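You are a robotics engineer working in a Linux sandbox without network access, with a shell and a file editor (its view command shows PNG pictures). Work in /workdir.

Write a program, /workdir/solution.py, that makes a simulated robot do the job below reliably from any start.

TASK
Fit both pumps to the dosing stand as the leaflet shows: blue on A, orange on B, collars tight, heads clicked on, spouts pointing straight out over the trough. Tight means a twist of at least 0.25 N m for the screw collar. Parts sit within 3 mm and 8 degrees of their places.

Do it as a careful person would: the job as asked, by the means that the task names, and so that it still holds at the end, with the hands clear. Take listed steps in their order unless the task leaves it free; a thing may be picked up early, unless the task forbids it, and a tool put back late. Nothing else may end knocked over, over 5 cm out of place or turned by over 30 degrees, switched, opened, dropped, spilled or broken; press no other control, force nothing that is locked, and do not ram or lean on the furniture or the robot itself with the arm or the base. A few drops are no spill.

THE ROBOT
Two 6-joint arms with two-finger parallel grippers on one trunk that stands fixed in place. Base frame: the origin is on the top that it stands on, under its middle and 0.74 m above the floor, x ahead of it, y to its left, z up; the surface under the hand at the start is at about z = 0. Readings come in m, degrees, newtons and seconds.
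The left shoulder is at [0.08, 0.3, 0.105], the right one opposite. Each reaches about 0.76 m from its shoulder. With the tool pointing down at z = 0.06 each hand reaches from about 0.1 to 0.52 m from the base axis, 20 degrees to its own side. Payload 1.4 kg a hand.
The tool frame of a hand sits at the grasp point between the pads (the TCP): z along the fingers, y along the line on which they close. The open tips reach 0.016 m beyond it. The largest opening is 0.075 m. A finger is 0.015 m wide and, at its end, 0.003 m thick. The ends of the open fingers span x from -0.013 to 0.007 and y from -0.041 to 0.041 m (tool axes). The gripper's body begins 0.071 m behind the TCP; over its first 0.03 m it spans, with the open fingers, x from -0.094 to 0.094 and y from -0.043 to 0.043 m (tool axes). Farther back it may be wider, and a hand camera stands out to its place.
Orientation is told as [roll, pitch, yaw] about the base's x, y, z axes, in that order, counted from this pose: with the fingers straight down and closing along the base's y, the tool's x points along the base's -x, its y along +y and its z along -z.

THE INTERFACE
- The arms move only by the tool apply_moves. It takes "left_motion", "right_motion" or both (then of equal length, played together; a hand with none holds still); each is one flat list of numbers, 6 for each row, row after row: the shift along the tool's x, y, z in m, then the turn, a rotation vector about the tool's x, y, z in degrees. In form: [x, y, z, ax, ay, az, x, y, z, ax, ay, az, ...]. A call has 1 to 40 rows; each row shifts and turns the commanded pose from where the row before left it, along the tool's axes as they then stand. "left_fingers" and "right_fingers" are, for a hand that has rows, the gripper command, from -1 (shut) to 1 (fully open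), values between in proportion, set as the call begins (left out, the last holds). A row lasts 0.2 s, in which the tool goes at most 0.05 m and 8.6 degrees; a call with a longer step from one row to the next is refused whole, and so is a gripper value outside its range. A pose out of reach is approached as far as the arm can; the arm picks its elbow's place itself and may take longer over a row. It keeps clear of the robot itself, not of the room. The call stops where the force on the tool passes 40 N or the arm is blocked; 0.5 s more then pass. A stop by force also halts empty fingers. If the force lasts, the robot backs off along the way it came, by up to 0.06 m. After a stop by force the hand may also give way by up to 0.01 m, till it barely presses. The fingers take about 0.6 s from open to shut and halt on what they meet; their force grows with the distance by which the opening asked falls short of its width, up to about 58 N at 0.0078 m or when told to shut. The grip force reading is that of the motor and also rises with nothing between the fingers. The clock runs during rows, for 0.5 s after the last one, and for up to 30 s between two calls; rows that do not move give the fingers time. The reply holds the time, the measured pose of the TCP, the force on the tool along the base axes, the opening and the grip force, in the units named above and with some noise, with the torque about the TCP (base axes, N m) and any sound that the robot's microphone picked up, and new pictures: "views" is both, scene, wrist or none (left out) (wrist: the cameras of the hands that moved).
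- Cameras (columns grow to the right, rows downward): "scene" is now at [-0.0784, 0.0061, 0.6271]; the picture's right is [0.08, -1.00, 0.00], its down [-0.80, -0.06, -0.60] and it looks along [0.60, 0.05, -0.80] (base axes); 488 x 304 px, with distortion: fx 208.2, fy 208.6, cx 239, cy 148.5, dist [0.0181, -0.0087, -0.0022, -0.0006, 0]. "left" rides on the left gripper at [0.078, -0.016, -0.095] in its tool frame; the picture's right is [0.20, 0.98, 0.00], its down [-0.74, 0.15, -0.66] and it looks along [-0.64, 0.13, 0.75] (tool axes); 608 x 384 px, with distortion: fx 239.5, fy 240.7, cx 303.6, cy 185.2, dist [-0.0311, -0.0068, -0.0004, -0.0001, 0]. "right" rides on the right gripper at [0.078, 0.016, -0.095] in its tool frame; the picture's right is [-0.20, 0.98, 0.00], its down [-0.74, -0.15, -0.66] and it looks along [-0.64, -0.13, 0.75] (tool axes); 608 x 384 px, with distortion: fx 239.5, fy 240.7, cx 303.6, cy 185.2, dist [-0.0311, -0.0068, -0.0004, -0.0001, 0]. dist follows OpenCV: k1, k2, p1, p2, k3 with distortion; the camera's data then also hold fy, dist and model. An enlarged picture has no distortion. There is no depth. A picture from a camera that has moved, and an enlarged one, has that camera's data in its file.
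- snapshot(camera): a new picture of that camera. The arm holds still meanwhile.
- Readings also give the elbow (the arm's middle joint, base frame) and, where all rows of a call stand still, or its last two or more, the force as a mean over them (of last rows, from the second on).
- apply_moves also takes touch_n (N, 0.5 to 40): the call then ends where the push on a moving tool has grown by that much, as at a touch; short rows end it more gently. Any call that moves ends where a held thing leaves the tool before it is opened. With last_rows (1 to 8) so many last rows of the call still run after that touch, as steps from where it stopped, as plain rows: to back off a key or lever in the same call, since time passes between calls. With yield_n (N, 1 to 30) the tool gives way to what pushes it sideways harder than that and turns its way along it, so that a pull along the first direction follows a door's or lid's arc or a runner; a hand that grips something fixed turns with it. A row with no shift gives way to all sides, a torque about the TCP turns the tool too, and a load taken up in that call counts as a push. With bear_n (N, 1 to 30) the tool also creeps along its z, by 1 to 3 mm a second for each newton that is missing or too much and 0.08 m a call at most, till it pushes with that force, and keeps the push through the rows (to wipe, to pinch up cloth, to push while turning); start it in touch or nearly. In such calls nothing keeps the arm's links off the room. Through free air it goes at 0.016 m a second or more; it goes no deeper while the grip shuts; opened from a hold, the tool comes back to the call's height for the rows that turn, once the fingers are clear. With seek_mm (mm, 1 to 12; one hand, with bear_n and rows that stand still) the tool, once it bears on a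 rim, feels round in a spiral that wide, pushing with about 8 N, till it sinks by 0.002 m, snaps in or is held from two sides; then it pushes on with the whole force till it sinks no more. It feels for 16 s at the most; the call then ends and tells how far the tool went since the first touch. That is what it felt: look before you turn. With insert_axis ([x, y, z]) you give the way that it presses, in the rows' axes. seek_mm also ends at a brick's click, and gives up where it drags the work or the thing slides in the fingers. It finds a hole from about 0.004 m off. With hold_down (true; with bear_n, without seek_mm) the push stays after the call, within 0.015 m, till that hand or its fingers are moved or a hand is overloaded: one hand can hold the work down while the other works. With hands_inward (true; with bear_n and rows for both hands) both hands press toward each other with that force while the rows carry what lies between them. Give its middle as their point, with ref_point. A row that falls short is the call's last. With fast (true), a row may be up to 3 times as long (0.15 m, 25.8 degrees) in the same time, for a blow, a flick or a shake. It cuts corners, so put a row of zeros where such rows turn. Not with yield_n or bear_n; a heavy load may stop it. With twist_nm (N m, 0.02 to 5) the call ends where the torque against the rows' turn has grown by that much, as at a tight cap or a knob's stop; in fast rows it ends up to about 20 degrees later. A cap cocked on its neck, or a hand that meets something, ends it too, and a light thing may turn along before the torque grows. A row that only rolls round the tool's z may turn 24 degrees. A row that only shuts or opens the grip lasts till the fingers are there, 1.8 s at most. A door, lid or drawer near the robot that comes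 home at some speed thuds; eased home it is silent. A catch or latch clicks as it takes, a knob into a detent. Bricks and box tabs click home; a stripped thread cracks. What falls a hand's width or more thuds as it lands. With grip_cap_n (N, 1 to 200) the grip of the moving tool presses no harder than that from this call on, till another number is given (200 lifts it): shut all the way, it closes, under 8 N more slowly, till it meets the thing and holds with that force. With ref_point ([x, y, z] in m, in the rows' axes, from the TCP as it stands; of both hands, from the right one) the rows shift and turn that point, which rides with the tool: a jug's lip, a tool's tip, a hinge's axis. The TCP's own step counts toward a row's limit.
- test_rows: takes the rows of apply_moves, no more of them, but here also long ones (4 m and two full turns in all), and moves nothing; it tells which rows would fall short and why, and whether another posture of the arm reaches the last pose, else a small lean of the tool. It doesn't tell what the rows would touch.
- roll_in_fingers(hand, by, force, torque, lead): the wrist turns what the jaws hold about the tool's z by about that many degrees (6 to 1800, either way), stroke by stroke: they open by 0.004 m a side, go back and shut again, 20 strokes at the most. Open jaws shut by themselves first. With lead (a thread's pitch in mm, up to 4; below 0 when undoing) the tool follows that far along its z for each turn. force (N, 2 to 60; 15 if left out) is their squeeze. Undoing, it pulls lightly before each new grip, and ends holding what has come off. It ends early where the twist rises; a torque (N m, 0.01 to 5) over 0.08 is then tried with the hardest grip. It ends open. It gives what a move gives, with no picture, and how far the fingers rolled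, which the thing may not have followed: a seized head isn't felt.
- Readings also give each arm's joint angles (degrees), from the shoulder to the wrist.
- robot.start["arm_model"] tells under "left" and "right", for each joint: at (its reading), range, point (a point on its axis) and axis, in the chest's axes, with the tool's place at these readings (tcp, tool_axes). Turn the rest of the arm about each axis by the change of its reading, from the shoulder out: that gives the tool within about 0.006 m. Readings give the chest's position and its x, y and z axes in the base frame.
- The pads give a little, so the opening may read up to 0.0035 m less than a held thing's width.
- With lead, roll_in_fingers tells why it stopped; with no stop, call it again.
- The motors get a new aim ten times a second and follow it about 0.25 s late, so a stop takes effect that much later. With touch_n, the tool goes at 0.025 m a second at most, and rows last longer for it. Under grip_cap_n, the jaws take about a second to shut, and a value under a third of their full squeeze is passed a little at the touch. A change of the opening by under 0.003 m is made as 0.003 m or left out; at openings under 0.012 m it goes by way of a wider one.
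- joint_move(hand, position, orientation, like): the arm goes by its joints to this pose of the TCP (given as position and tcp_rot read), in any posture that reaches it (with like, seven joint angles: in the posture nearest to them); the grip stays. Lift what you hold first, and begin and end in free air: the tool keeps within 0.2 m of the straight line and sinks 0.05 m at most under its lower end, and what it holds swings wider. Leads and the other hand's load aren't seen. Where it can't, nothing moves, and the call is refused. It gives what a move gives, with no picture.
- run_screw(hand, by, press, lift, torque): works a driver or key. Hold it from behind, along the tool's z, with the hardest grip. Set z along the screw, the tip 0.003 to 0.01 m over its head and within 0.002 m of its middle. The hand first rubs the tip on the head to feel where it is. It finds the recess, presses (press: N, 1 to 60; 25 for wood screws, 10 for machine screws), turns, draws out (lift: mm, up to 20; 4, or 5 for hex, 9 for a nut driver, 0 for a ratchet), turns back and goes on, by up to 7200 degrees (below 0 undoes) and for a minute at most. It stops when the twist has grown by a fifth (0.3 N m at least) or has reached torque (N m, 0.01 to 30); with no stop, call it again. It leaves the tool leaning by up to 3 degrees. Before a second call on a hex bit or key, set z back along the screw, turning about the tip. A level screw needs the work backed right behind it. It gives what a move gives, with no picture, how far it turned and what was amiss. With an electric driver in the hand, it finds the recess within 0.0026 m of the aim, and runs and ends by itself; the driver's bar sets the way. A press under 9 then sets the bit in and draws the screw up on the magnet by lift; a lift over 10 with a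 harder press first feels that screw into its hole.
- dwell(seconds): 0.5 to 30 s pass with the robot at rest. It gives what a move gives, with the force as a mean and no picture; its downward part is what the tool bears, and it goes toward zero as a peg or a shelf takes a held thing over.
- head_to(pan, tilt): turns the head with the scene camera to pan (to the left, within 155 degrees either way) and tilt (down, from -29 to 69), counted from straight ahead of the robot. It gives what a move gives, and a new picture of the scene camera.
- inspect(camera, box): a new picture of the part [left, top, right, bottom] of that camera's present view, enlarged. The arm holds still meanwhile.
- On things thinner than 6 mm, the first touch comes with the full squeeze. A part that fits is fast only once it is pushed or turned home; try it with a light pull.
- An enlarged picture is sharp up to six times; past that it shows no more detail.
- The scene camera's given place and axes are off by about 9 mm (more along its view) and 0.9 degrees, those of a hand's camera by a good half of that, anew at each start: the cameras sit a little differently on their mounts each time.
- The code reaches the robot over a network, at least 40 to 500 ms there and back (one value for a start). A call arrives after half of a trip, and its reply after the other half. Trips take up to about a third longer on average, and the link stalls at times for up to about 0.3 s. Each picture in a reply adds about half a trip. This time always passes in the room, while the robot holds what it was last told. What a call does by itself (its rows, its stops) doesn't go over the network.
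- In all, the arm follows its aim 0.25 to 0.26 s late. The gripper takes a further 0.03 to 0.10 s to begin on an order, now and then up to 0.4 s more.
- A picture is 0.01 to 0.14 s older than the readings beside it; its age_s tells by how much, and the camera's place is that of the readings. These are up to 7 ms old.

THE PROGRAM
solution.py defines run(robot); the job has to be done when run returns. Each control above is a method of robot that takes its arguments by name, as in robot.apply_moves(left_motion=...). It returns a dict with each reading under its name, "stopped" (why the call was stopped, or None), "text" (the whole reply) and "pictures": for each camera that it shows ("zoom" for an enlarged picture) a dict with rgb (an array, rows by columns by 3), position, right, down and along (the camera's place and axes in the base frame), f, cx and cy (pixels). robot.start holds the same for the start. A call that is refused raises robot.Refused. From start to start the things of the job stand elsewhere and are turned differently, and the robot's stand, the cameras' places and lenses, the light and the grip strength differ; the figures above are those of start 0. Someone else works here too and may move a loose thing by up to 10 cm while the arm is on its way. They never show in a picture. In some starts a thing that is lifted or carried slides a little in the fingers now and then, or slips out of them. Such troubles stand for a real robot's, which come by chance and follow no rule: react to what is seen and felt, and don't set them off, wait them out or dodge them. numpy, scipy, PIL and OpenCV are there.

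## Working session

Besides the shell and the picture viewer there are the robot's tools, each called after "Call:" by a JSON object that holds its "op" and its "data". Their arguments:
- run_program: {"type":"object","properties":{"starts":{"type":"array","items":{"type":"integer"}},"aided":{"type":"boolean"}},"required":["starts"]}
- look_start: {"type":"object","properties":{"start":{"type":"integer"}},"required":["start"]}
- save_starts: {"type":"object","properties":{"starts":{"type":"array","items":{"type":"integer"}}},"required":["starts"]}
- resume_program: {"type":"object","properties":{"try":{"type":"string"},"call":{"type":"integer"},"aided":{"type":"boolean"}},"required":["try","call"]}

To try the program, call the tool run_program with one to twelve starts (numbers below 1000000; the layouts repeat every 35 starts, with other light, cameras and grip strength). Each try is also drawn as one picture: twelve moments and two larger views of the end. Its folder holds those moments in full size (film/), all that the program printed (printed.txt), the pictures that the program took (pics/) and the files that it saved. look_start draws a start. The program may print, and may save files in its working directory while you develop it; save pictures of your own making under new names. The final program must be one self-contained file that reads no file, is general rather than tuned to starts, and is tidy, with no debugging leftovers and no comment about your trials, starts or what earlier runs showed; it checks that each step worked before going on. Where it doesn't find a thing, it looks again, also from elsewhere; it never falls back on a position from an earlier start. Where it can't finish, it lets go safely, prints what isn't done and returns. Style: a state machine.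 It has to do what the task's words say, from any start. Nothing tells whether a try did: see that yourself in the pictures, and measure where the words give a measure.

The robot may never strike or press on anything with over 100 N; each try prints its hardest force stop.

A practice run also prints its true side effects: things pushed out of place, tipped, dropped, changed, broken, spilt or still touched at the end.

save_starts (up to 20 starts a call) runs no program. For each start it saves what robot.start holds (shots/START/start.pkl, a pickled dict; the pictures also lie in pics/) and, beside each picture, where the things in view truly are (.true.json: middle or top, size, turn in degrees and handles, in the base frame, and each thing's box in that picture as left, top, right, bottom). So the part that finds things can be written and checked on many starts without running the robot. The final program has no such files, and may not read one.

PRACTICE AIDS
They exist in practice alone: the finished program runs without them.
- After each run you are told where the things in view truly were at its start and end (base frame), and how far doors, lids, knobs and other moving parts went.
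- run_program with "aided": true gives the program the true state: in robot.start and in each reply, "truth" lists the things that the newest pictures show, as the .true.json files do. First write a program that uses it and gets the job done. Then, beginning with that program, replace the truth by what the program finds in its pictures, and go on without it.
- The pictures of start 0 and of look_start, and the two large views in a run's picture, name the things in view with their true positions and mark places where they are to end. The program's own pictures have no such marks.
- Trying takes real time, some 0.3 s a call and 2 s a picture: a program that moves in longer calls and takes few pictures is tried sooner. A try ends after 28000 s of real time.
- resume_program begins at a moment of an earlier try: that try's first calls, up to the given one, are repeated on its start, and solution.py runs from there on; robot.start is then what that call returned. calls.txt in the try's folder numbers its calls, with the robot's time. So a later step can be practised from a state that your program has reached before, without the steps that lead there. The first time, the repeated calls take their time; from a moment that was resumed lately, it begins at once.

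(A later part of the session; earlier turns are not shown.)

```bash
cd /workdir && cat src/35_finder.py && cat src/50_scene.py
```

```text
# ---------------------------------------------------------------- finding things in a picture

def outline_of(view, shape, pose, limit=110):
    """Pixels, outward normals and paints along a body's outline, hidden stretches included."""
    index, outline, paint = shape.edges_from(inverse(pose)[:3, 3])
    keep = np.flatnonzero(outline)
    keep = keep[::1 + len(keep) // limit]
    points = carry(pose, shape.points[index[keep]])
    outward = unit(np.cross(shape.tangents[index[keep]] @ pose[:3, :3].T, points))
    outward *= np.sign((outward * (shape.normals[index[keep]].sum(1) @ pose[:3, :3].T)).sum(1))[:, None]
    pixels = view.pixels(points)
    return pixels, unit(view.pixels(points + outward * MM) - pixels), paint[keep]


def find_fixture(view, kind, xs, ys, yaws, others=()):
    """The pose of a thing that stands flat on the table within these ranges, and its support."""
    to_camera = inverse(view.pose)
    others = [(shape, to_camera @ pose) for shape, pose in others]
    blocked = view.cover(others)
    cell = grid(*[np.arange(-2, 3) * 0.01] * 2, [0.0])
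    trials = []
    for x, y, yaw in grid(np.arange(*xs, 0.05), np.arange(*ys, 0.05), np.arange(*yaws, 6) * DEG):
        pixels, normals, paints = outline_of(view, kind.shape, to_camera @ on_table(x, y, yaw))
        spots = view.pixels(carry(to_camera, cell + (x, y, 0.03)))
        pixels = pixels + (spots - spots[len(cell) // 2])[:, None]
        steps = view.step_across(pixels, normals, paints, view.focal[0] * 0.012)
        scores = np.where(sample(blocked, pixels), 0.3, steps).mean(1)
        trials.append((scores.max(), on_table(*(cell[scores.argmax(), :2] + (x, y)), yaw)))
    trials.sort(key=lambda trial: -trial[0])
    prior = np.diag([0.02, 0.02, 0.01, 0.01, 0.01, 0.15]) ** 2
    fits = [Fit(view, [(kind.shape, to_camera @ pose)], others, prior, (10, 5, 3)) for _, pose in trials[:8]]
    best = max(fits, key=lambda fit: fit.odds[0].sum() / (len(fit.odds[0]) + 20))
    return view.pose @ best.poses[0], best.support[0]


def sample(mask, pixels):
    at = np.rint(pixels).astype(np.int32)
    return mask[np.clip(at[..., 1], 0, mask.shape[0] - 1), np.clip(at[..., 0], 0, mask.shape[1] - 1)]


class Sighting:
    """A part as found in one picture: its pose in the room and how well it explains the picture."""

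    def __init__(self, score, pose, covariance):
        self.score, self.pose, self.covariance = score, pose, covariance


class Search:
    """Looks for loose parts in one view, among the known bodies (shape, pose) that may hide them."""

    def __init__(self, view, known, ground):
        self.view, self.ground = view, ground
        self.to_camera = inverse(view.pose)
        self.known = [(shape, self.to_camera @ pose) for shape, pose in known]
        rows, columns = np.mgrid[0:view.height:4, 0:view.width:4]
        spots = view.ground(np.stack([columns, rows], -1).reshape(-1, 2) + 1.5, 0.021)
        size = (view.width, view.height)
        blocked = view.hidden(carry(self.to_camera, spots), self.known).reshape(rows.shape)
        self.blocked = cv2.resize(blocked.astype(np.float32), size) > 0.5
        nearby = (spots[:, 0] > 0.0) & (spots[:, 0] < 0.7) & (np.abs(spots[:, 1]) < 0.66)
        self.open = (cv2.resize(nearby.reshape(rows.shape).astype(np.float32), size) > 0.5) & ~self.blocked
        logs = np.log(view.rgb + 10)
        redness, blueness = logs[..., 0] - logs[..., 1], logs[..., 2] - logs[..., 0]
        table = self.open if self.open.sum() > 100 else np.ones_like(self.open)
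        self.masks = {ORANGE: redness > np.clip(np.percentile(redness[table], 80) + 0.2, 0.36, 0.56),
                      BLUE: blueness > np.clip(np.percentile(blueness[table], 90) + 0.25, 0.3, 0.5)}

    def scale(self, point):
        """Pixels for a metre at that point of the room."""
        return self.view.focal[0] / max(carry(self.to_camera, point)[2], 0.03)

    def patches(self, paint):
        """Where something of this paint shows: a pixel and a mask (none for black) for each place."""
        if paint == BLACK:
            return [(pixel, None) for pixel in self.dark_spots()]
        mask = cv2.morphologyEx(self.masks[paint].astype(np.uint8), cv2.MORPH_CLOSE, np.ones((3, 3), np.uint8))
        count, labels, stats, middles = cv2.connectedComponentsWithStats(mask)
        seen = np.bincount(labels[self.open], minlength=count)
        found = []
        for k in np.argsort(-seen[1:])[:8] + 1:
            area = seen[k] / self.scale(self.view.ground(middles[k], 0.02)) ** 2
            if area > (7 * MM) ** 2 and seen[k] > max(12, 0.25 * stats[k, cv2.CC_STAT_AREA]):
                found.append((middles[k], labels == k))
        return found

    def dark_spots(self):
        """The pixels where a collar's width of the table is darker than all round it."""
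        spots = grid(np.arange(0.0, 0.7, 0.003), np.arange(-0.66, 0.66, 0.003), [0.02])
        points = carry(self.to_camera, spots).reshape(len(np.unique(spots[:, 0])), -1, 3)
        pixels = self.view.pixels(points)
        valid = (self.view.within(pixels) & (points[..., 2] > 0.03) & sample(self.open, pixels)).astype(np.float32)
        dark = sample(self.view.contrasts(1.0)[..., BLACK], pixels)
        away = length(grid(*[np.arange(-13, 14) * 3.0] * 2)).reshape(27, 27)
        shares, means = [], []
        for area in (away < 21, (away > 28) & (away < 39)):
            shares.append(cv2.filter2D(valid, -1, area / area.sum()))
            means.append(cv2.filter2D(dark * valid, -1, area / area.sum()) / np.maximum(shares[-1], 0.01))
        depth = (means[0] - means[1]) * (shares[0] > 0.45) * (shares[1] > 0.3)
        peaks = (depth >= cv2.dilate(depth, np.ones((15, 15), np.uint8))) & (depth > 0.45)
        return pixels[peaks][np.argsort(-depth[peaks])[:5]]

    def resting(self, kind, rotation, pixel):
        """The pose in which a part, so turned, shows at that pixel and lies on what is under it."""
        offsets = (kind.shape.points[::9] - kind.anchor) @ rotation.T
        lowest = self.view.ground(pixel, -offsets[:, 2].min())
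        upward = (self.view.pose[:3, 3] - lowest) / (self.view.pose[2, 3] - lowest[2])
        spots = lowest + np.linspace(0, BOARD_TOP, 9)[:, None] * upward
        points = spots[:, None] + offsets
        free = (points[..., 2] - self.ground(points)).min(1) > -0.6 * MM
        return frame(rotation, spots[free.argmax()] - rotation @ kind.anchor)

    def guesses(self, kind, pixel):
        """The likeliest poses of a part near that pixel, for each way it may lie."""
        step = max(3 * MM * self.scale(self.view.ground(pixel, 0.02)), 1.5)
        shifts = grid(*[np.arange(-5, 6) * step] * 2)
        for rest, count, oddness in kind.rests:
            height = BOARD_TOP / 2 - ((kind.shape.corners - kind.anchor) @ rest.T)[:, 2].min()
            spot = self.view.ground(pixel, height)
            trials = []
            for yaw in np.arange(count) * 2 * np.pi / count:
                rotation = turn(EZ * yaw) @ rest
                pose = self.to_camera @ frame(rotation, spot - rotation @ kind.anchor)
                pixels, normals, paints = outline_of(self.view, kind.shape, pose)
                pixels = pixels + shifts[:, None]
                steps = self.view.step_across(pixels, normals, paints, round(max(step, 2.0)))
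                scores = np.where(sample(self.blocked, pixels), 0.35, steps).mean(1)
                trials.append((scores.max(), rotation, pixel + shifts[scores.argmax()]))
            scores = np.array([trial[0] for trial in trials])
            peaks = (scores >= np.roll(scores, 1)) & (scores >= np.roll(scores, -1)) & (scores > 0.15)
            for k in [k for k in np.argsort(-scores) if peaks[k]][:2]:
                yield self.resting(kind, *trials[k][1:]), oddness

    def settle(self, kind, pose, reach):
        """Fits a part that lies about so; its height stays close to the one at which it rests."""
        spread = np.zeros((6, 6))
        spread[:3, :3] = pose[:3, :3].T * (0.01, 0.01, 0.002)
        spread[3:, 3:] = np.eye(3) * 0.25
        spread[:3, 3:] = np.cross(kind.anchor, spread[3:, 3:]).T
        return Fit(self.view, [(kind.shape, self.to_camera @ pose)], self.known, spread @ spread.T,
                   narrowing(reach * self.scale(pose[:3, 3]), 3.0))

    def blackness(self, filled):
        """The share of these pixels that is far darker than the table about them."""
        about = cv2.dilate(filled.astype(np.uint8), np.ones((int(np.sqrt(filled.sum())) | 1,) * 2, np.uint8)) > 0
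        inside, about = filled & self.open, about & ~filled & self.open
        if not inside.any() or not about.any():
            return 0.0
        light = self.view.rgb.max(2)
        return (light[inside] < 0.58 * np.percentile(light[about], 65)).mean()

    def rate(self, kind, fit, patch):
        edges = fit.edges[0]
        if len(edges.points) < 15:
            return 0.0
        filled = self.view.cover([(kind.shape, fit.poses[0])])
        outer = edges.outline & ~sample(filled, edges.pixels + 2.5 * edges.normals)
        sharp = self.view.step_across(edges.pixels[outer], edges.normals[outer], edges.paint[outer], 2)
        score = 0.5 * sharp.sum() / (outer.sum() + 2) + 0.5 * fit.support[0]
        if patch is None:
            score *= self.blackness(filled)
        else:
            filled = cv2.dilate(filled.astype(np.uint8), np.ones((3, 3), np.uint8)) > 0
            score *= (patch & filled & self.open).sum() / (patch & self.open).sum()
        return score * (0.7 + 0.3 * min(1.0, 1.3 * len(edges.points) / edges.expected))

    def sighting(self, kind, pixel, patch):
        """The pose of a part of this kind that best explains a patch, if any."""
        trials = []
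        for pose, oddness in self.guesses(kind, pixel):
            fit = self.settle(kind, pose, 7 * MM)
            trials.append((self.rate(kind, fit, patch) - oddness, fit))
        if not trials:
            return None
        score, fit = max(trials, key=lambda trial: trial[0])
        pixel = self.view.pixels(carry(fit.poses[0], kind.anchor))
        fit = self.settle(kind, self.resting(kind, (self.view.pose @ fit.poses[0])[:3, :3], pixel), 0)
        return Sighting(score, self.view.pose @ fit.poses[0], fit.covariance)
# ---------------------------------------------------------------- the table and what is on it

PAINT_NAMES = {BLUE: 'blue', ORANGE: 'orange'}
RING_HEIGHTS = {BLUE: 12, ORANGE: 27}


class Scene:
    """Keeps track of all things, from whatever picture is handed in."""

    TILES = [grid([0.13, 0.52], [y - 0.2, y + 0.2], [0.0]) for y in (0.0, 0.32, -0.32)]
    SPOTS = grid(np.arange(0.1, 0.56, 0.03), np.arange(-0.54, 0.55, 0.03), [0.015])
    STANDING = spread_of(np.array([8, 8, 0.15]), np.array([0.05, 0.05, 3]))

    def __init__(self, robot):
        self.room = Room()
        self.arms = [Arm(robot, self.room, name) for name in SIDES]
        lens = View(robot.head_to(pan=0, tilt=57)['pictures']['scene'])
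        self.camera = Camera(robot, 'scene', lens, self.room, lens.told, spread_of(np.array([6, 6, 10]), 0.9))
        self.stand = Thing(self.room, stand_kind(), 'stand')
        self.boards = [Thing(self.room, board_kind(side), name + ' board') for name, side in SIDES.items()]
        self.leaflet = Thing(self.room, leaflet_kind(), 'leaflet')
        self.ranges = {self.stand: ((0.12, 0.5), (-0.3, 0.31), (0, 360)),
                       self.boards[0]: ((0.15, 0.55), (-0.05, 0.51), (-138, -41)),
                       self.boards[1]: ((0.15, 0.55), (-0.5, 0.06), (-138, -41)),
                       self.leaflet: ((0.4, 0.75), (-0.35, 0.36), (-126, -50))}
        self.fixtures = list(self.ranges)
        self.barrels = self.pair(barrel_kind)
        self.rings = self.pair(lambda paint: ring_kind(paint, RING_HEIGHTS[paint]))
        self.heads = self.pair(head_kind)
        collar = collar_kind()
        self.collars = [Thing(self.room, collar, 'collar') for _ in PAINT_NAMES]
        self.parts = [*self.barrels.values(), *self.collars, *self.rings.values(), *self.heads.values()]
        self.unseen = np.ones(len(self.SPOTS))
        for arm in self.arms:
            self.refine(arm.camera.lens, arm.fingers)

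    def pair(self, kind_of):
        kinds = {paint: kind_of(paint) for paint in PAINT_NAMES}
        return {paint: Thing(self.room, kind, f'{PAINT_NAMES[paint]} {kind.name}') for paint, kind in kinds.items()}

    def things(self, but=()):
        return [thing for thing in self.fixtures + self.parts if thing.known and thing not in but]

    def bodies(self, camera, but=()):
        """All that may hide something from that camera, as shapes with their poses in the room."""
        things = self.things(but) + [finger for arm in self.arms for finger in arm.fingers if finger not in but]
        return ([thing.body for thing in things] + [(FOOTING, np.eye(4))]
                + [body for arm in self.arms for body in arm.casings(camera)])

    def ground(self, points):
        """The height of the table or the board under each point."""
        height = np.zeros(points.shape[:-1])
        for board in self.boards:
            if board.known:
                height[(np.abs(carry(inverse(board.pose), points)[..., :2]) < (0.095, 0.1)).all(-1)] = BOARD_TOP
        return height

    def clearance(self, centres, radii, but=()):
        """How far each ball is from the nearest thing, up to 40 mm."""
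        flat, radii = centres.reshape(-1, 3), np.broadcast_to(radii, centres.shape[:-1]).ravel()
        gaps = np.minimum(flat[:, 2] - radii, 40 * MM)
        squares = (flat ** 2).sum(1)
        for pose, blocks in [(np.eye(4), FOOTING_BLOCKS)] + [(t.pose, t.kind.blocks) for t in self.things(but)]:
            for block in blocks:
                middle = carry(pose, block.pose[:3, 3])
                near = np.flatnonzero(squares - 2 * (flat @ middle) + middle @ middle
                                      < (block.radius + radii + gaps) ** 2)
                if len(near):
                    gaps[near] = np.minimum(gaps[near], block.distance(pose, flat[near]) - radii[near])
        return gaps.reshape(centres.shape[:-1])

    def showing(self, view, thing):
        """How many edge samples of a thing should show in a view, and which share of all that is."""
        to_camera = inverse(view.pose)
        others = [(shape, to_camera @ pose) for shape, pose in self.bodies(view.camera, [thing])]
        edges = Edges(view, thing.kind.shape, to_camera @ thing.pose, others)
        return len(edges.points), len(edges.points) / edges.expected

    def fit(self, view, things, play=0.0):
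        """Fits things to a view as far as the doubt about them, and this play, lets them move."""
        to_camera = inverse(view.pose)
        bodies = [(thing.kind.shape, to_camera @ thing.pose) for thing in things]
        others = [(shape, to_camera @ pose) for shape, pose in self.bodies(view.camera, things)]
        gains = np.vstack([thing.gain_from(view.camera) for thing in things])
        prior = gains @ self.room.covariance @ gains.T + block_diag(*[self.blur(*body) + play for body in bodies])
        return gains, prior, best_fit(view, bodies, others, prior)

    def refine(self, view, things):
        """Learns from where these things show. Tells, for each that is in view, whether it was found."""
        shares = {thing: self.showing(view, thing) for thing in things}
        tracked = [thing for thing in things if shares[thing][0] >= 25]
        missed = []
        while tracked:
            gains, prior, fit = self.fit(view, tracked)
            if fit.support.min() >= 0.6:
                self.room.learn(gains, prior, fit.twists, fit.covariance)
                break
            missed.append(tracked.pop(fit.support.argmin()))
        return {thing: thing in tracked or self.retrace(view, thing)
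                for thing in things if thing in tracked or (thing in missed and shares[thing][1] > 0.3)}

    def retrace(self, view, thing):
        """Seeks a thing close to where it was, as if it had been nudged."""
        play = self.STANDING if thing in self.fixtures else thing.play(4, 10)
        gains, prior, fit = self.fit(view, [thing], play)
        if fit.support[0] < 0.78 or fit.hits[0] < 25:
            return False
        thing.loosen(play)
        self.room.learn(gains, prior, fit.twists, fit.covariance)
        return True

    @staticmethod
    def blur(shape, pose):
        """The doubt that a good fit leaves, most of it in the distance."""
        sight = inverse(pose)[:3, 3] - shape.middle
        deep = np.concatenate([sight * (0.002 + 0.12 * MM / min(shape.radius, 0.05)), np.zeros(3)])
        return spread_of(0.1 + 0.3 * length(sight), 0.012 / shape.radius) + np.outer(deep, deep)

    def look(self, camera, points=None):
        """Looks at these points, or all round, and learns from whatever shows."""
        return self.refine(camera.take(points), self.things())

    def in_sight(self, camera, pose):
        """Which spots of the table a camera sees well from that pose."""
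        points, rays = carry(inverse(pose), self.SPOTS), pose[:3, 3] - self.SPOTS
        seen = (camera.lens.within(camera.lens.pixels(points), 20) & (points[:, 2] > 0.03)
                & (rays[:, 2] > 0.5 * length(rays)))
        passed = self.SPOTS[seen] + rays[seen] / rays[seen, 2:] * np.linspace(0.015, 0.08, 5)[:, None, None]
        seen[seen] = (self.clearance(passed, 0.0, self.parts) > 10 * MM).all(0)
        return seen

    def search(self, camera):
        """Looks all round with that camera, also for what is missing."""
        view = camera.take()
        self.refine(view, self.things())
        self.unseen[self.in_sight(camera, camera.pose)] *= 0.1
        self.find_parts([view])

    def find_fixtures(self):
        view = self.camera.take()
        verdicts = self.refine(view, [thing for thing in self.fixtures if thing.known])
        missing = [thing for thing in self.fixtures if not verdicts.get(thing, thing.known)]
        for thing in missing:
            thing.known = False
        for thing in missing:
            pose, support = find_fixture(view, thing.kind, *self.ranges[thing], self.bodies(self.camera, self.parts))
            thing.put(self.room, on_table(*pose[:2, 3], heading(pose[:, 0])), self.STANDING)
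            thing.known = support > 0.6
        self.refine(view, [thing for thing in missing if thing.known])

    def loose_parts(self):
        return [part for part in self.parts if part.known and part.parent is self.room]

    def missing_parts(self):
        return [part for part in self.parts if not part.known]

    def survey(self):
        """Looks over the whole table with the head's camera."""
        self.find_fixtures()
        views = [self.camera.take(tile) for tile in self.TILES]
        verdicts = [self.refine(view, self.things()) for view in views]
        for part in self.loose_parts():
            votes = [verdict[part] for verdict in verdicts if part in verdict]
            part.known = any(votes) or not votes
        self.find_parts(views)
        self.unseen[:] = 1.0
        self.search(self.camera)

    def sightings(self, view, paint, near=None):
        """For each patch of that paint, how each missing kind would explain it."""
        search = Search(view, self.bodies(view.camera), self.ground)
        kinds = dict.fromkeys(part.kind for part in self.missing_parts() if part.kind.paint == paint)
        patches = search.patches(paint) if kinds else []
        if near is not None:
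            patches = [patch for patch in patches if length(view.ground(patch[0], near[2]) - near) < 0.045]
        found = [(kind, search.sighting(kind, *patch)) for patch in patches for kind in kinds]
        return [(sighting.score, kind, sighting, view) for kind, sighting in found if sighting]

    def find_parts(self, views):
        """Seeks the missing parts in these views, and confirms each find in an enlarged picture."""
        for paint in (BLUE, ORANGE, BLACK):
            leads = [lead for view in views for lead in self.sightings(view, paint)]
            tried = []
            for score, kind, sighting, view in sorted(leads, key=lambda lead: -lead[0]):
                spot = carry(sighting.pose, kind.anchor)
                if score < 0.4 or all(part.kind is not kind for part in self.missing_parts()):
                    continue
                if any(length(spot - old) < 0.025 for old in tried):
                    continue
                tried.append(spot)
                close = view.camera.take(np.vstack([carry(sighting.pose, kind.shape.corners),
                                                    spot + grid([-0.04, 0.04], [-0.04, 0.04], [0])]))
                self.refine(close, self.things())
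                score, kind, sighting, _ = max(self.sightings(close, paint, spot), key=lambda lead: lead[0],
                                               default=(0, None, None, None))
                if score > 0.66:
                    part = next(part for part in self.missing_parts() if part.kind is kind)
                    part.put(close.camera, inverse(close.pose) @ sighting.pose, sighting.covariance + spread_of(0.5, 1))
                    part.attach(self.room)
                    part.known = True
```

```bash
cd /workdir && cat src/70_job.py
```

```text
# ---------------------------------------------------------------- the job

# For each kind of part, in mm: the height of its seat over the neck; how far over that it comes clear of the pump;
# how far over that an edge of it can catch; and the height of that edge in the part.
SEATS = {'barrel': (0, 97, 41, -41), 'collar': (-13, 72.5, 45.2, 17.8), 'ring': (7, 52.5, 43, 0),
         'head': (49.8, 10, 9.5, 0)}
THREAD_DEPTH = 9 * MM
THREAD_TURN = 1090 * DEG
PIN_LENGTH = 9.5 * MM
TIGHT = 0.65    # The twist to be read on a tight collar: twice what is asked, and the joints' friction.
# Where a part that catches is tried next, along and across the hand camera's line of sight.
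FUMBLES = np.array([(0, 0), (0, 0), (1.2, 0), (-1.2, 0), (0.6, 1), (-0.6, -1), (-0.6, 1), (0.6, -1),
                    (2.3, 0), (-2.3, 0)]) * MM


class Step:
    """One line of the leaflet: a part of this kind goes on the pump of this paint."""

    def __init__(self, scene, name, paint):
        self.name, self.paint = name, paint
        self.choices = [part for part in scene.parts if part.kind.name == name and part.kind.paint in (paint, BLACK)]
        self.base = scene.stand if name == 'barrel' else scene.barrels[paint]
        height, self.entry, self.catch, self.edge = np.multiply(SEATS[name], MM)
        self.local = (frame(origin=NECKS[paint]) @ spin(EZ, heading(TO_TROUGH)) if name == 'barrel'
                      else shift(z=height))
        self.travel = THREAD_DEPTH * (name == 'collar')
        self.part = None
        self.done = False
        self.setbacks = self.regrips = self.searches = self.turned = 0
        self.doubted = set()

    @property
    def seat(self):
        return self.base.pose @ self.local

    def assume(self, part, height):
        """Takes it that the part is on the pump, this far above its seat."""
        self.part, part.known = part, True
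        part.put(self.base, self.local @ shift(z=height), part.play(np.array([0.6, 0.6, 2]), np.array([1.5, 1.5, 3])))

    def __str__(self):
        return f'the {self.name} of the {PAINT_NAMES[self.paint]} pump'


class Job:
    """A state machine: each state is a method that returns the next one."""

    def __init__(self, robot):
        self.scene = Scene(robot)
        self.planner = Planner(self.scene)
        self.steps = [Step(self.scene, name, paint) for name in SEATS for paint in PAINT_NAMES]
        self.step, self.arm = self.steps[0], self.scene.arms[0]
        self.part = self.plan = self.stroke = None
        self.looked_over = False
        self.state = self.begin

    def advance(self):
        if self.step.setbacks > 12 or self.step.regrips > 10:
            self.state = self.give_up
        try:
            self.state = self.state()
        except (Setback, ValueError) as setback:
            print(f'Setback with {self.step}: {setback}')
            self.step.setbacks += 1
            self.state = self.recover

    # Finding and choosing

    def begin(self):
        for arm in self.scene.arms:
            arm.glide(tool_pose((0.36, 0.3 * arm.side, 0.2), 0, 20 * DEG), 25 * MM)
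            self.park(arm)
        self.scene.survey()
        for arm in self.scene.arms:
            self.search_with([arm])
            self.search_with([arm])
        return self.choose

    def search(self):
        """Looks for the part from ever new places, and now and then whether it has fallen onto its pump."""
        step = self.step
        step.searches += 1
        if step.searches % 5:
            self.search_with(self.scene.arms)
        else:
            step.assume(min(step.choices, key=lambda part: part.known), step.travel)
        return self.choose

    def choose(self):
        if all(step.done for step in self.steps):
            return self.finish
        self.step = step = next(step for step in self.steps if not step.done)
        if step.regrips > 10:
            return self.give_up
        if not self.scene.stand.known:
            raise Setback('the stand is nowhere to be seen')
        if step.part:
            self.part = step.part
            return self.check
        parts = [part for part in step.choices if part in self.scene.loose_parts()]
        if not parts:
            return self.search
        options = []
        for part in parts:
            seatings = self.planner.seatings(part, step)
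            plan = self.planner.direct(part, postures_of(part), seatings)
            if plan:
                options.append((plan.cost, part, plan))
            if not plan or plan.cost > 5:
                cost, plan, _, _ = self.planner.aside(part, self.planner.picks(part), seatings)
                options.append((cost + 2 + step.regrips, part, plan))
        _, self.part, plan = min(options, key=lambda option: option[0])
        self.plan = plan or self.planner.shove(self.part)
        return self.approach

    # Taking and carrying

    def approach(self):
        part, plan = self.part, self.plan
        if plan is None:
            raise Setback('neither hand can take it')
        self.arm = arm = plan.arm
        self.looked_over = False
        part.reframe(inverse(part.pose) @ plan.pose)
        arm.set_jaws(plan.opening)
        self.travel(arm, backed_off(part.pose @ plan.tool, HOVER))
        self.heed(self.scene.look(arm.camera))
        self.heed(self.scene.look(arm.camera, part.corners), part)
        if not plan.grips:
            return self.shove
        arm.settle(backed_off(part.pose @ plan.tool, 25 * MM), 2 * MM)
        return self.grasp

    def shove(self):
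        arm, part, plan = self.arm, self.part, self.plan
        self.step.regrips += 1
        for height in (25 * MM, 8 * MM, 0.0):
            arm.settle(shift(z=height) @ part.pose @ plan.tool, 1.5 * MM, TIP)
        arm.glide(plan.shove @ part.pose @ plan.tool, 3 * MM, False)
        part.put(self.scene.room, plan.shove @ part.pose, part.play(5, 3))
        self.withdraw()
        return self.review

    def grasp(self):
        arm, part, plan = self.arm, self.part, self.plan
        arm.settle(part.pose @ plan.tool, 2 * MM)
        self.heed(self.scene.look(arm.camera, part.corners))
        arm.settle(part.pose @ plan.tool, MM)
        arm.set_jaws(0, 30)
        if abs(arm.opening - plan.grips.width) > 5 * MM:
            raise Setback('the jaws did not close on it')
        part.attach(arm.tool)
        arm.load = part
        return self.turn_head if part is self.step.part else self.lift

    def lift(self):
        self.withdraw()
        self.find_in_hand(2.5, 6.0)
        return self.carry

    def carry(self):
        arm, part, step = self.arm, self.part, self.step
        turns = spin(EZ, np.arange(0, 360 if part.kind.round else 1, 5) * DEG)
        costs = self.planner.rate_seating(arm, part, step.seat @ inverse(part.local @ turns), step, self.plan.opening)
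        if not self.plan.grips.for_fitting or costs.min() > 4 + self.plan.cost:
            return self.set_aside
        part.reframe(turns[costs.argmin()])
        self.travel(arm, self.tool_over_seat(step.entry + 10 * MM))
        self.find_in_hand(1.0, 3.0)
        self.heed(self.scene.look(arm.camera))
        return getattr(self, 'fit_' + step.name)

    def set_aside(self):
        self.step.regrips += 1
        self.lay_down(self.planner.seatings(self.part, self.step))
        return self.choose if self.part.known else self.review

    # Fitting

    def fit_barrel(self):
        self.align(103 * MM, -97 * MM, 2 * MM)
        self.watch()
        self.align(101 * MM, -97 * MM, 2 * MM)
        self.lower_to(58 * MM)
        self.enter()
        self.lower_to(MM, 15 * MM)
        return self.release

    def fit_collar(self):
        self.pass_pin()
        self.enter()
        self.lower_to(20 * MM)
        self.watch()
        self.align(15.5 * MM, 0.0, MM)
        return self.release

    def fit_ring(self):
        """A ring that binds on the stem is let go there, and slides on by itself."""
        self.pass_pin()
        self.enter()
        for height in (20 * MM, 4 * MM):
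            if self.height() < height + 20 * MM:
                self.arm.glide(self.tool_over_seat(height), 4 * MM, False)
        return self.release

    def fit_head(self):
        arm = self.arm
        arm.set_jaws(0)
        for offset in FUMBLES:
            self.align(14 * MM, 0.0, 2 * MM)
            self.watch()
            self.align(11.5 * MM, 0.0, 0.5 * MM, offset)
            arm.glide(self.tool_over_seat(6 * MM, offset), 2 * MM, False)
            for force in (5, 9):
                arm.push(self.tool_over_seat(6 * MM, offset), self.point_of_part(0.0), force)
            self.watch()
            if self.height() < 7.7 * MM:
                return self.press
            arm.glide(self.tool_over_seat(14 * MM), free=False)
        raise Setback('it does not go onto the pin')

    def press(self):
        arm, socket = self.arm, self.point_of_part(0.0)
        replies = (arm.push(self.tool_over_seat(3 * MM), socket, force)['text'] for force in range(13, 32, 3))
        if not any('snap' in reply or 'click' in reply for reply in replies):
            self.watch()
            if self.height() > 1.5 * MM:
                raise Setback('it does not click on')
        self.step.part = self.part
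        arm.push(self.tool_over_seat(self.height()), socket, -6)
        self.watch()
        if self.height() > 3 * MM:
            self.step.part = None
            raise Setback('it comes off under a light pull')
        return self.turn_head

    def turn_head(self):
        """Brings the spout of a head that is clicked on straight out over the trough."""
        for _ in range(4):
            if abs(self.misfit()[5]) < 2 * DEG:
                break
            self.arm.glide(self.tool_over_seat(self.height()), free=False)
            self.watch()
        return self.release

    def release(self):
        self.arm.relax()
        self.arm.set_jaws(self.plan.opening)
        self.arm.load = None
        self.step.assume(self.part, self.step.travel)
        self.withdraw()
        return self.check

    def check(self):
        """Makes sure that a part that was left on the pump sits as it should."""
        step, part = self.step, self.part
        if not self.find_on_pump():
            step.part, part.known = None, False
            raise Setback('it is not to be seen')
        misfit = self.misfit()
        if misfit[2] > step.travel + 3 * MM or length(misfit[3:5]) > 8 * DEG:
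            step.part = None
            part.attach(self.scene.room)
            raise Setback('it does not sit right')
        if step.name == 'collar':
            return self.take_collar
        if step.name == 'head' and abs(misfit[5]) > 4.5 * DEG:
            self.step.regrips += 1
            self.plan = self.planner.direct(part, [part.pose], self.planner.seatings(part, step))
            return self.approach
        step.done = True
        return self.choose

    # Screwing a collar down

    def take_collar(self):
        self.arm, self.stroke = self.planner.stroke(self.part, self.step)
        self.step.turned = 0.0
        self.arm.set_jaws(COLLAR_WIDTH + SLACK)
        self.travel(self.arm, shift(z=HOVER) @ self.stroke_poses()[-1])
        self.watch()
        self.arm.glide(self.stroke_poses()[-1])
        return self.screw

    def screw(self):
        arm, step = self.arm, self.step
        self.scene.stand.loosen(spread_of(np.array([0.4, 0.4, 0]), np.array([0, 0, 0.2])))
        self.part.loosen(self.part.play(np.array([0.2, 0.2, 1.0]), 0.4))
        self.watch(False)
        if self.height() / THREAD_DEPTH > 1.3 - 0.7 * step.turned / THREAD_TURN:
            raise Setback('it does not draw down')
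        arm.drive(arm.postures(self.stroke_poses()[::-1]))
        self.watch(False)
        poses = self.stroke_poses()
        arm.settle(poses[0], 1.2 * MM, PAD)
        arm.set_jaws(0, 40)
        if abs(arm.opening - COLLAR_WIDTH) > 5 * MM:
            raise Setback('the jaws did not close on it')
        left = self.height()
        step.turned += Grips.AZIMUTHS[len(poses) - 1]
        poses = shift(z=-np.minimum(np.linspace(0, 1.2 * MM, len(poses)), max(left, 0))) @ poses
        swing = (6 if left > 2 * MM else 3.5) * DEG
        poses = [pose for a, b in zip(poses, poses[1:]) for pose in steps_between(a, b, 0.01, swing)]
        if not arm.drive(arm.postures(np.array(poses)), False, twist_nm=0.25) and left < 3.5 * MM:
            return self.tighten
        arm.set_jaws(COLLAR_WIDTH + SLACK)
        return self.screw

    def tighten(self):
        arm, part = self.arm, self.part
        axis = inverse(arm.tool.pose) @ part.pose
        for _ in range(10):
            arm.send([arm.aim @ axis @ spin(EZ, -2 * DEG) @ inverse(axis)], 0, grip_cap_n=200)
            if arm.moment[2] > TIGHT:
                self.step.done = True
                break
        arm.relax()
        arm.set_jaws(COLLAR_WIDTH + SLACK)
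        if not self.step.done:
            return self.screw
        self.scene.stand.loosen(spread_of(np.array([1, 1, 0]), np.array([0, 0, 0.6])))
        part.loosen(part.play(np.array([0.2, 0.2, 1.0]), 0.4))
        self.withdraw()
        self.watch()
        return self.choose

    # Setbacks and the end

    def recover(self):
        """Gets the hand clear of whatever it was doing."""
        arm, part, step = self.arm, self.arm.load, self.step
        self.planner.shun(arm)
        arm.relax()
        if part and (part is step.part or abs(arm.opening - self.plan.grips.width) > 0.4 * self.plan.grips.width):
            part.attach(self.scene.room)
            part.known, arm.load = False, None
            if length(self.misfit()[:2]) < 10 * MM:
                step.assume(part, step.travel)
        if not arm.load:
            arm.set_jaws(arm.opening + SLACK)
        if self.planner.gaps(arm, arm.joints[None])[0] < 15 * MM:
            self.withdraw()
        return self.review

    def review(self):
        """Looks everything over anew."""
        self.scene.find_fixtures()
        for arm in self.scene.arms:
            self.park(arm)
        self.scene.survey()
        if not self.arm.load:
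            return self.choose
        self.find_in_hand(4.0, 15.0)
        return self.carry

    def give_up(self):
        with contextlib.suppress(Setback, ValueError):
            self.recover()
            if self.arm.load:
                self.lay_down([])
            self.park(self.arm)
        print('Not done:', ', '.join(str(step) for step in self.steps if not step.done))

    def finish(self):
        """Takes the hands away, and then checks the heads once more."""
        for arm in self.scene.arms:
            self.park(arm)
        if self.looked_over:
            return print('Both pumps are fitted.')
        self.looked_over = True
        self.scene.find_fixtures()
        for step in self.steps:
            step.done = step.name != 'head'
        return self.choose

    # Moving a part over its pump

    def tool_over_seat(self, height, offset=(0, 0)):
        across = self.arm.tool.pose[:3, 1]
        aside = frame(origin=np.dot(offset, [np.cross(across, EZ), across]))
        return aside @ self.step.seat @ shift(z=height) @ inverse(self.part.local)

    def point_of_part(self, height):
        return carry(self.part.local, EZ * height)

    def misfit(self):
        """The shift and the turn from the seat to the part."""
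        pose = inverse(self.step.seat) @ self.part.pose
        yaw = heading(pose[:, 0])
        return twist_of(pose @ spin(EZ, -yaw)) + (0, 0, 0, 0, 0, yaw)

    def height(self):
        return self.misfit()[2]

    def stroke_poses(self):
        neck = self.scene.stand.pose @ frame(origin=NECKS[self.step.paint])
        return neck @ shift(z=carry(inverse(neck), self.part.pose[:3, 3])[2]) @ self.stroke

    def align(self, height, level, tolerance, offset=(0, 0)):
        """Holds the part at that height over its seat; the tolerance is for that level of the part."""
        self.arm.settle(self.tool_over_seat(height, offset), tolerance, self.point_of_part(level))

    def lower_to(self, height, shortfall=8 * MM):
        self.arm.glide(self.tool_over_seat(height), 4 * MM, False)
        if self.height() > height + shortfall:
            raise Setback('it sticks on its way down')

    def pass_pin(self):
        step = self.step
        self.align(step.entry + 4 * MM, step.edge, 2 * MM)
        self.watch()
        self.align(step.catch + PIN_LENGTH + 3 * MM, step.edge, 1.2 * MM)

    def enter(self):
        """Lowers the part past the height at which it can catch; if it does, tries again beside the aim."""
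        step = self.step
        for offset in FUMBLES:
            self.watch()
            self.align(step.catch + 3 * MM, step.edge, 0.5 * MM, offset)
            self.arm.glide(self.tool_over_seat(step.catch - 10 * MM, offset), 3 * MM, False)
            if self.height() < step.catch - 5 * MM:
                return
            self.arm.glide(self.tool_over_seat(step.catch + 3 * MM), free=False)
        raise Setback('it catches on its way down')

    def lay_down(self, seatings):
        """Sets the held part down on a free spot, if possible one from which it can be fitted."""
        arm, part, plan = self.arm, self.part, self.plan
        _, plan, held, resting = self.planner.aside(part, [Plan(0.0, arm, part.pose, plan.grips, inverse(part.local))],
                                                    seatings)
        if plan is None:
            raise Setback('there is no room to set it down')
        self.travel(arm, backed_off(held @ plan.tool, HOVER))
        if seatings:
            self.find_in_hand(1.0, 3.0)
            self.heed(self.scene.look(arm.camera))
        arm.settle(shift(z=8 * MM) @ held @ inverse(part.local), 2 * MM)
        arm.glide(held @ inverse(part.local), 4 * MM, False)
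        arm.set_jaws(plan.opening)
        arm.load = None
        part.attach(self.scene.room)
        self.withdraw()
        part.put(self.scene.room, resting, part.play(3, 6))
        part.known = self.scene.look(arm.camera, part.corners).get(part, False)

    # Looking

    def slacken(self, millimetres, degrees):
        """Allows that the held part has slid or turned between the jaws by about this much."""
        arm, part, middle = self.arm, self.part, self.plan.grips.middle
        pivot = transfer(frame(origin=middle[:3, 3]))
        part.loosen(pivot @ part.play(millimetres, degrees) @ pivot.T)
        ends = carry(middle, [EZ * 0.01, -EZ * 0.01])
        across = part.local[1, :3]
        gains = np.hstack([[across, across], np.cross(ends, across)]) @ part.gain_from(arm.tool)
        self.scene.room.measure(gains, -carry(part.local, ends)[:, 1], np.eye(2) * (0.6 * MM) ** 2)

    def find_in_hand(self, millimetres, degrees):
        self.slacken(millimetres, degrees)
        self.heed(self.scene.refine(self.arm.camera.take(self.part.corners), [self.part]), self.part)

    def find_on_pump(self):
        """Seeks the part where it should be, and then where it may have caught."""
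        for height in (np.clip(self.height(), 0, self.step.travel), self.step.catch):
            self.step.assume(self.part, height)
            if self.look_at_pump([self.arm.camera, self.scene.camera]).get(self.part):
                return True
        return False

    def look_at_pump(self, cameras):
        """Looks closely at the part and the pump that it goes on, and tells what any of the cameras found."""
        neck = self.scene.stand.pose @ frame(origin=NECKS[self.step.paint])
        points = np.vstack([self.part.corners, carry(neck, circle(0.025, -0.016))])
        verdicts = {}
        for camera in cameras:
            if camera.faces(neck[:3, 3]):
                for thing, found in self.scene.look(camera, points[points[:, 2] > 0.09]).items():
                    verdicts[thing] = found or verdicts.get(thing, False)
        return verdicts

    def watch(self, also_from_head=True):
        if self.arm.load:
            self.slacken(0.5, 1.5)
        self.heed(self.look_at_pump([self.arm.camera] + [self.scene.camera] * also_from_head))

    def heed(self, verdicts, needed=None):
        """A thing that wasn't found is a setback: always if it is needed, else once in a step."""
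        missed = {thing for thing, found in verdicts.items() if not found} - self.step.doubted
        if needed and not verdicts.get(needed):
            missed.add(needed)
            needed.known = needed.parent is not self.scene.room
        self.step.doubted |= missed
        if missed:
            raise Setback('not found where expected: ' + ', '.join(sorted(thing.name for thing in missed)))

    def search_with(self, arms):
        self.arm, pose = self.planner.vantage(arms)
        self.travel(self.arm, pose)
        self.scene.search(self.arm.camera)

    # Moving the arms

    def withdraw(self):
        self.arm.glide(self.planner.way_out(self.arm), 8 * MM, False)

    def travel(self, arm, pose):
        for other in self.scene.arms:
            if other is not arm:
                self.park(other)
        arm.drive(self.planner.route(arm, arm.postures(pose)))

    def park(self, arm):
        pose = tool_pose((0.14, 0.56 * arm.side, 0.2), 72 * DEG * arm.side, 20 * DEG)
        if length(arm.tool.pose[:3, 3] - pose[:3, 3]) > 0.04:
            arm.drive(self.planner.route(arm, arm.postures(pose)))


def run(robot):
    job = Job(robot)
    while job.state:
        job.advance()
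```

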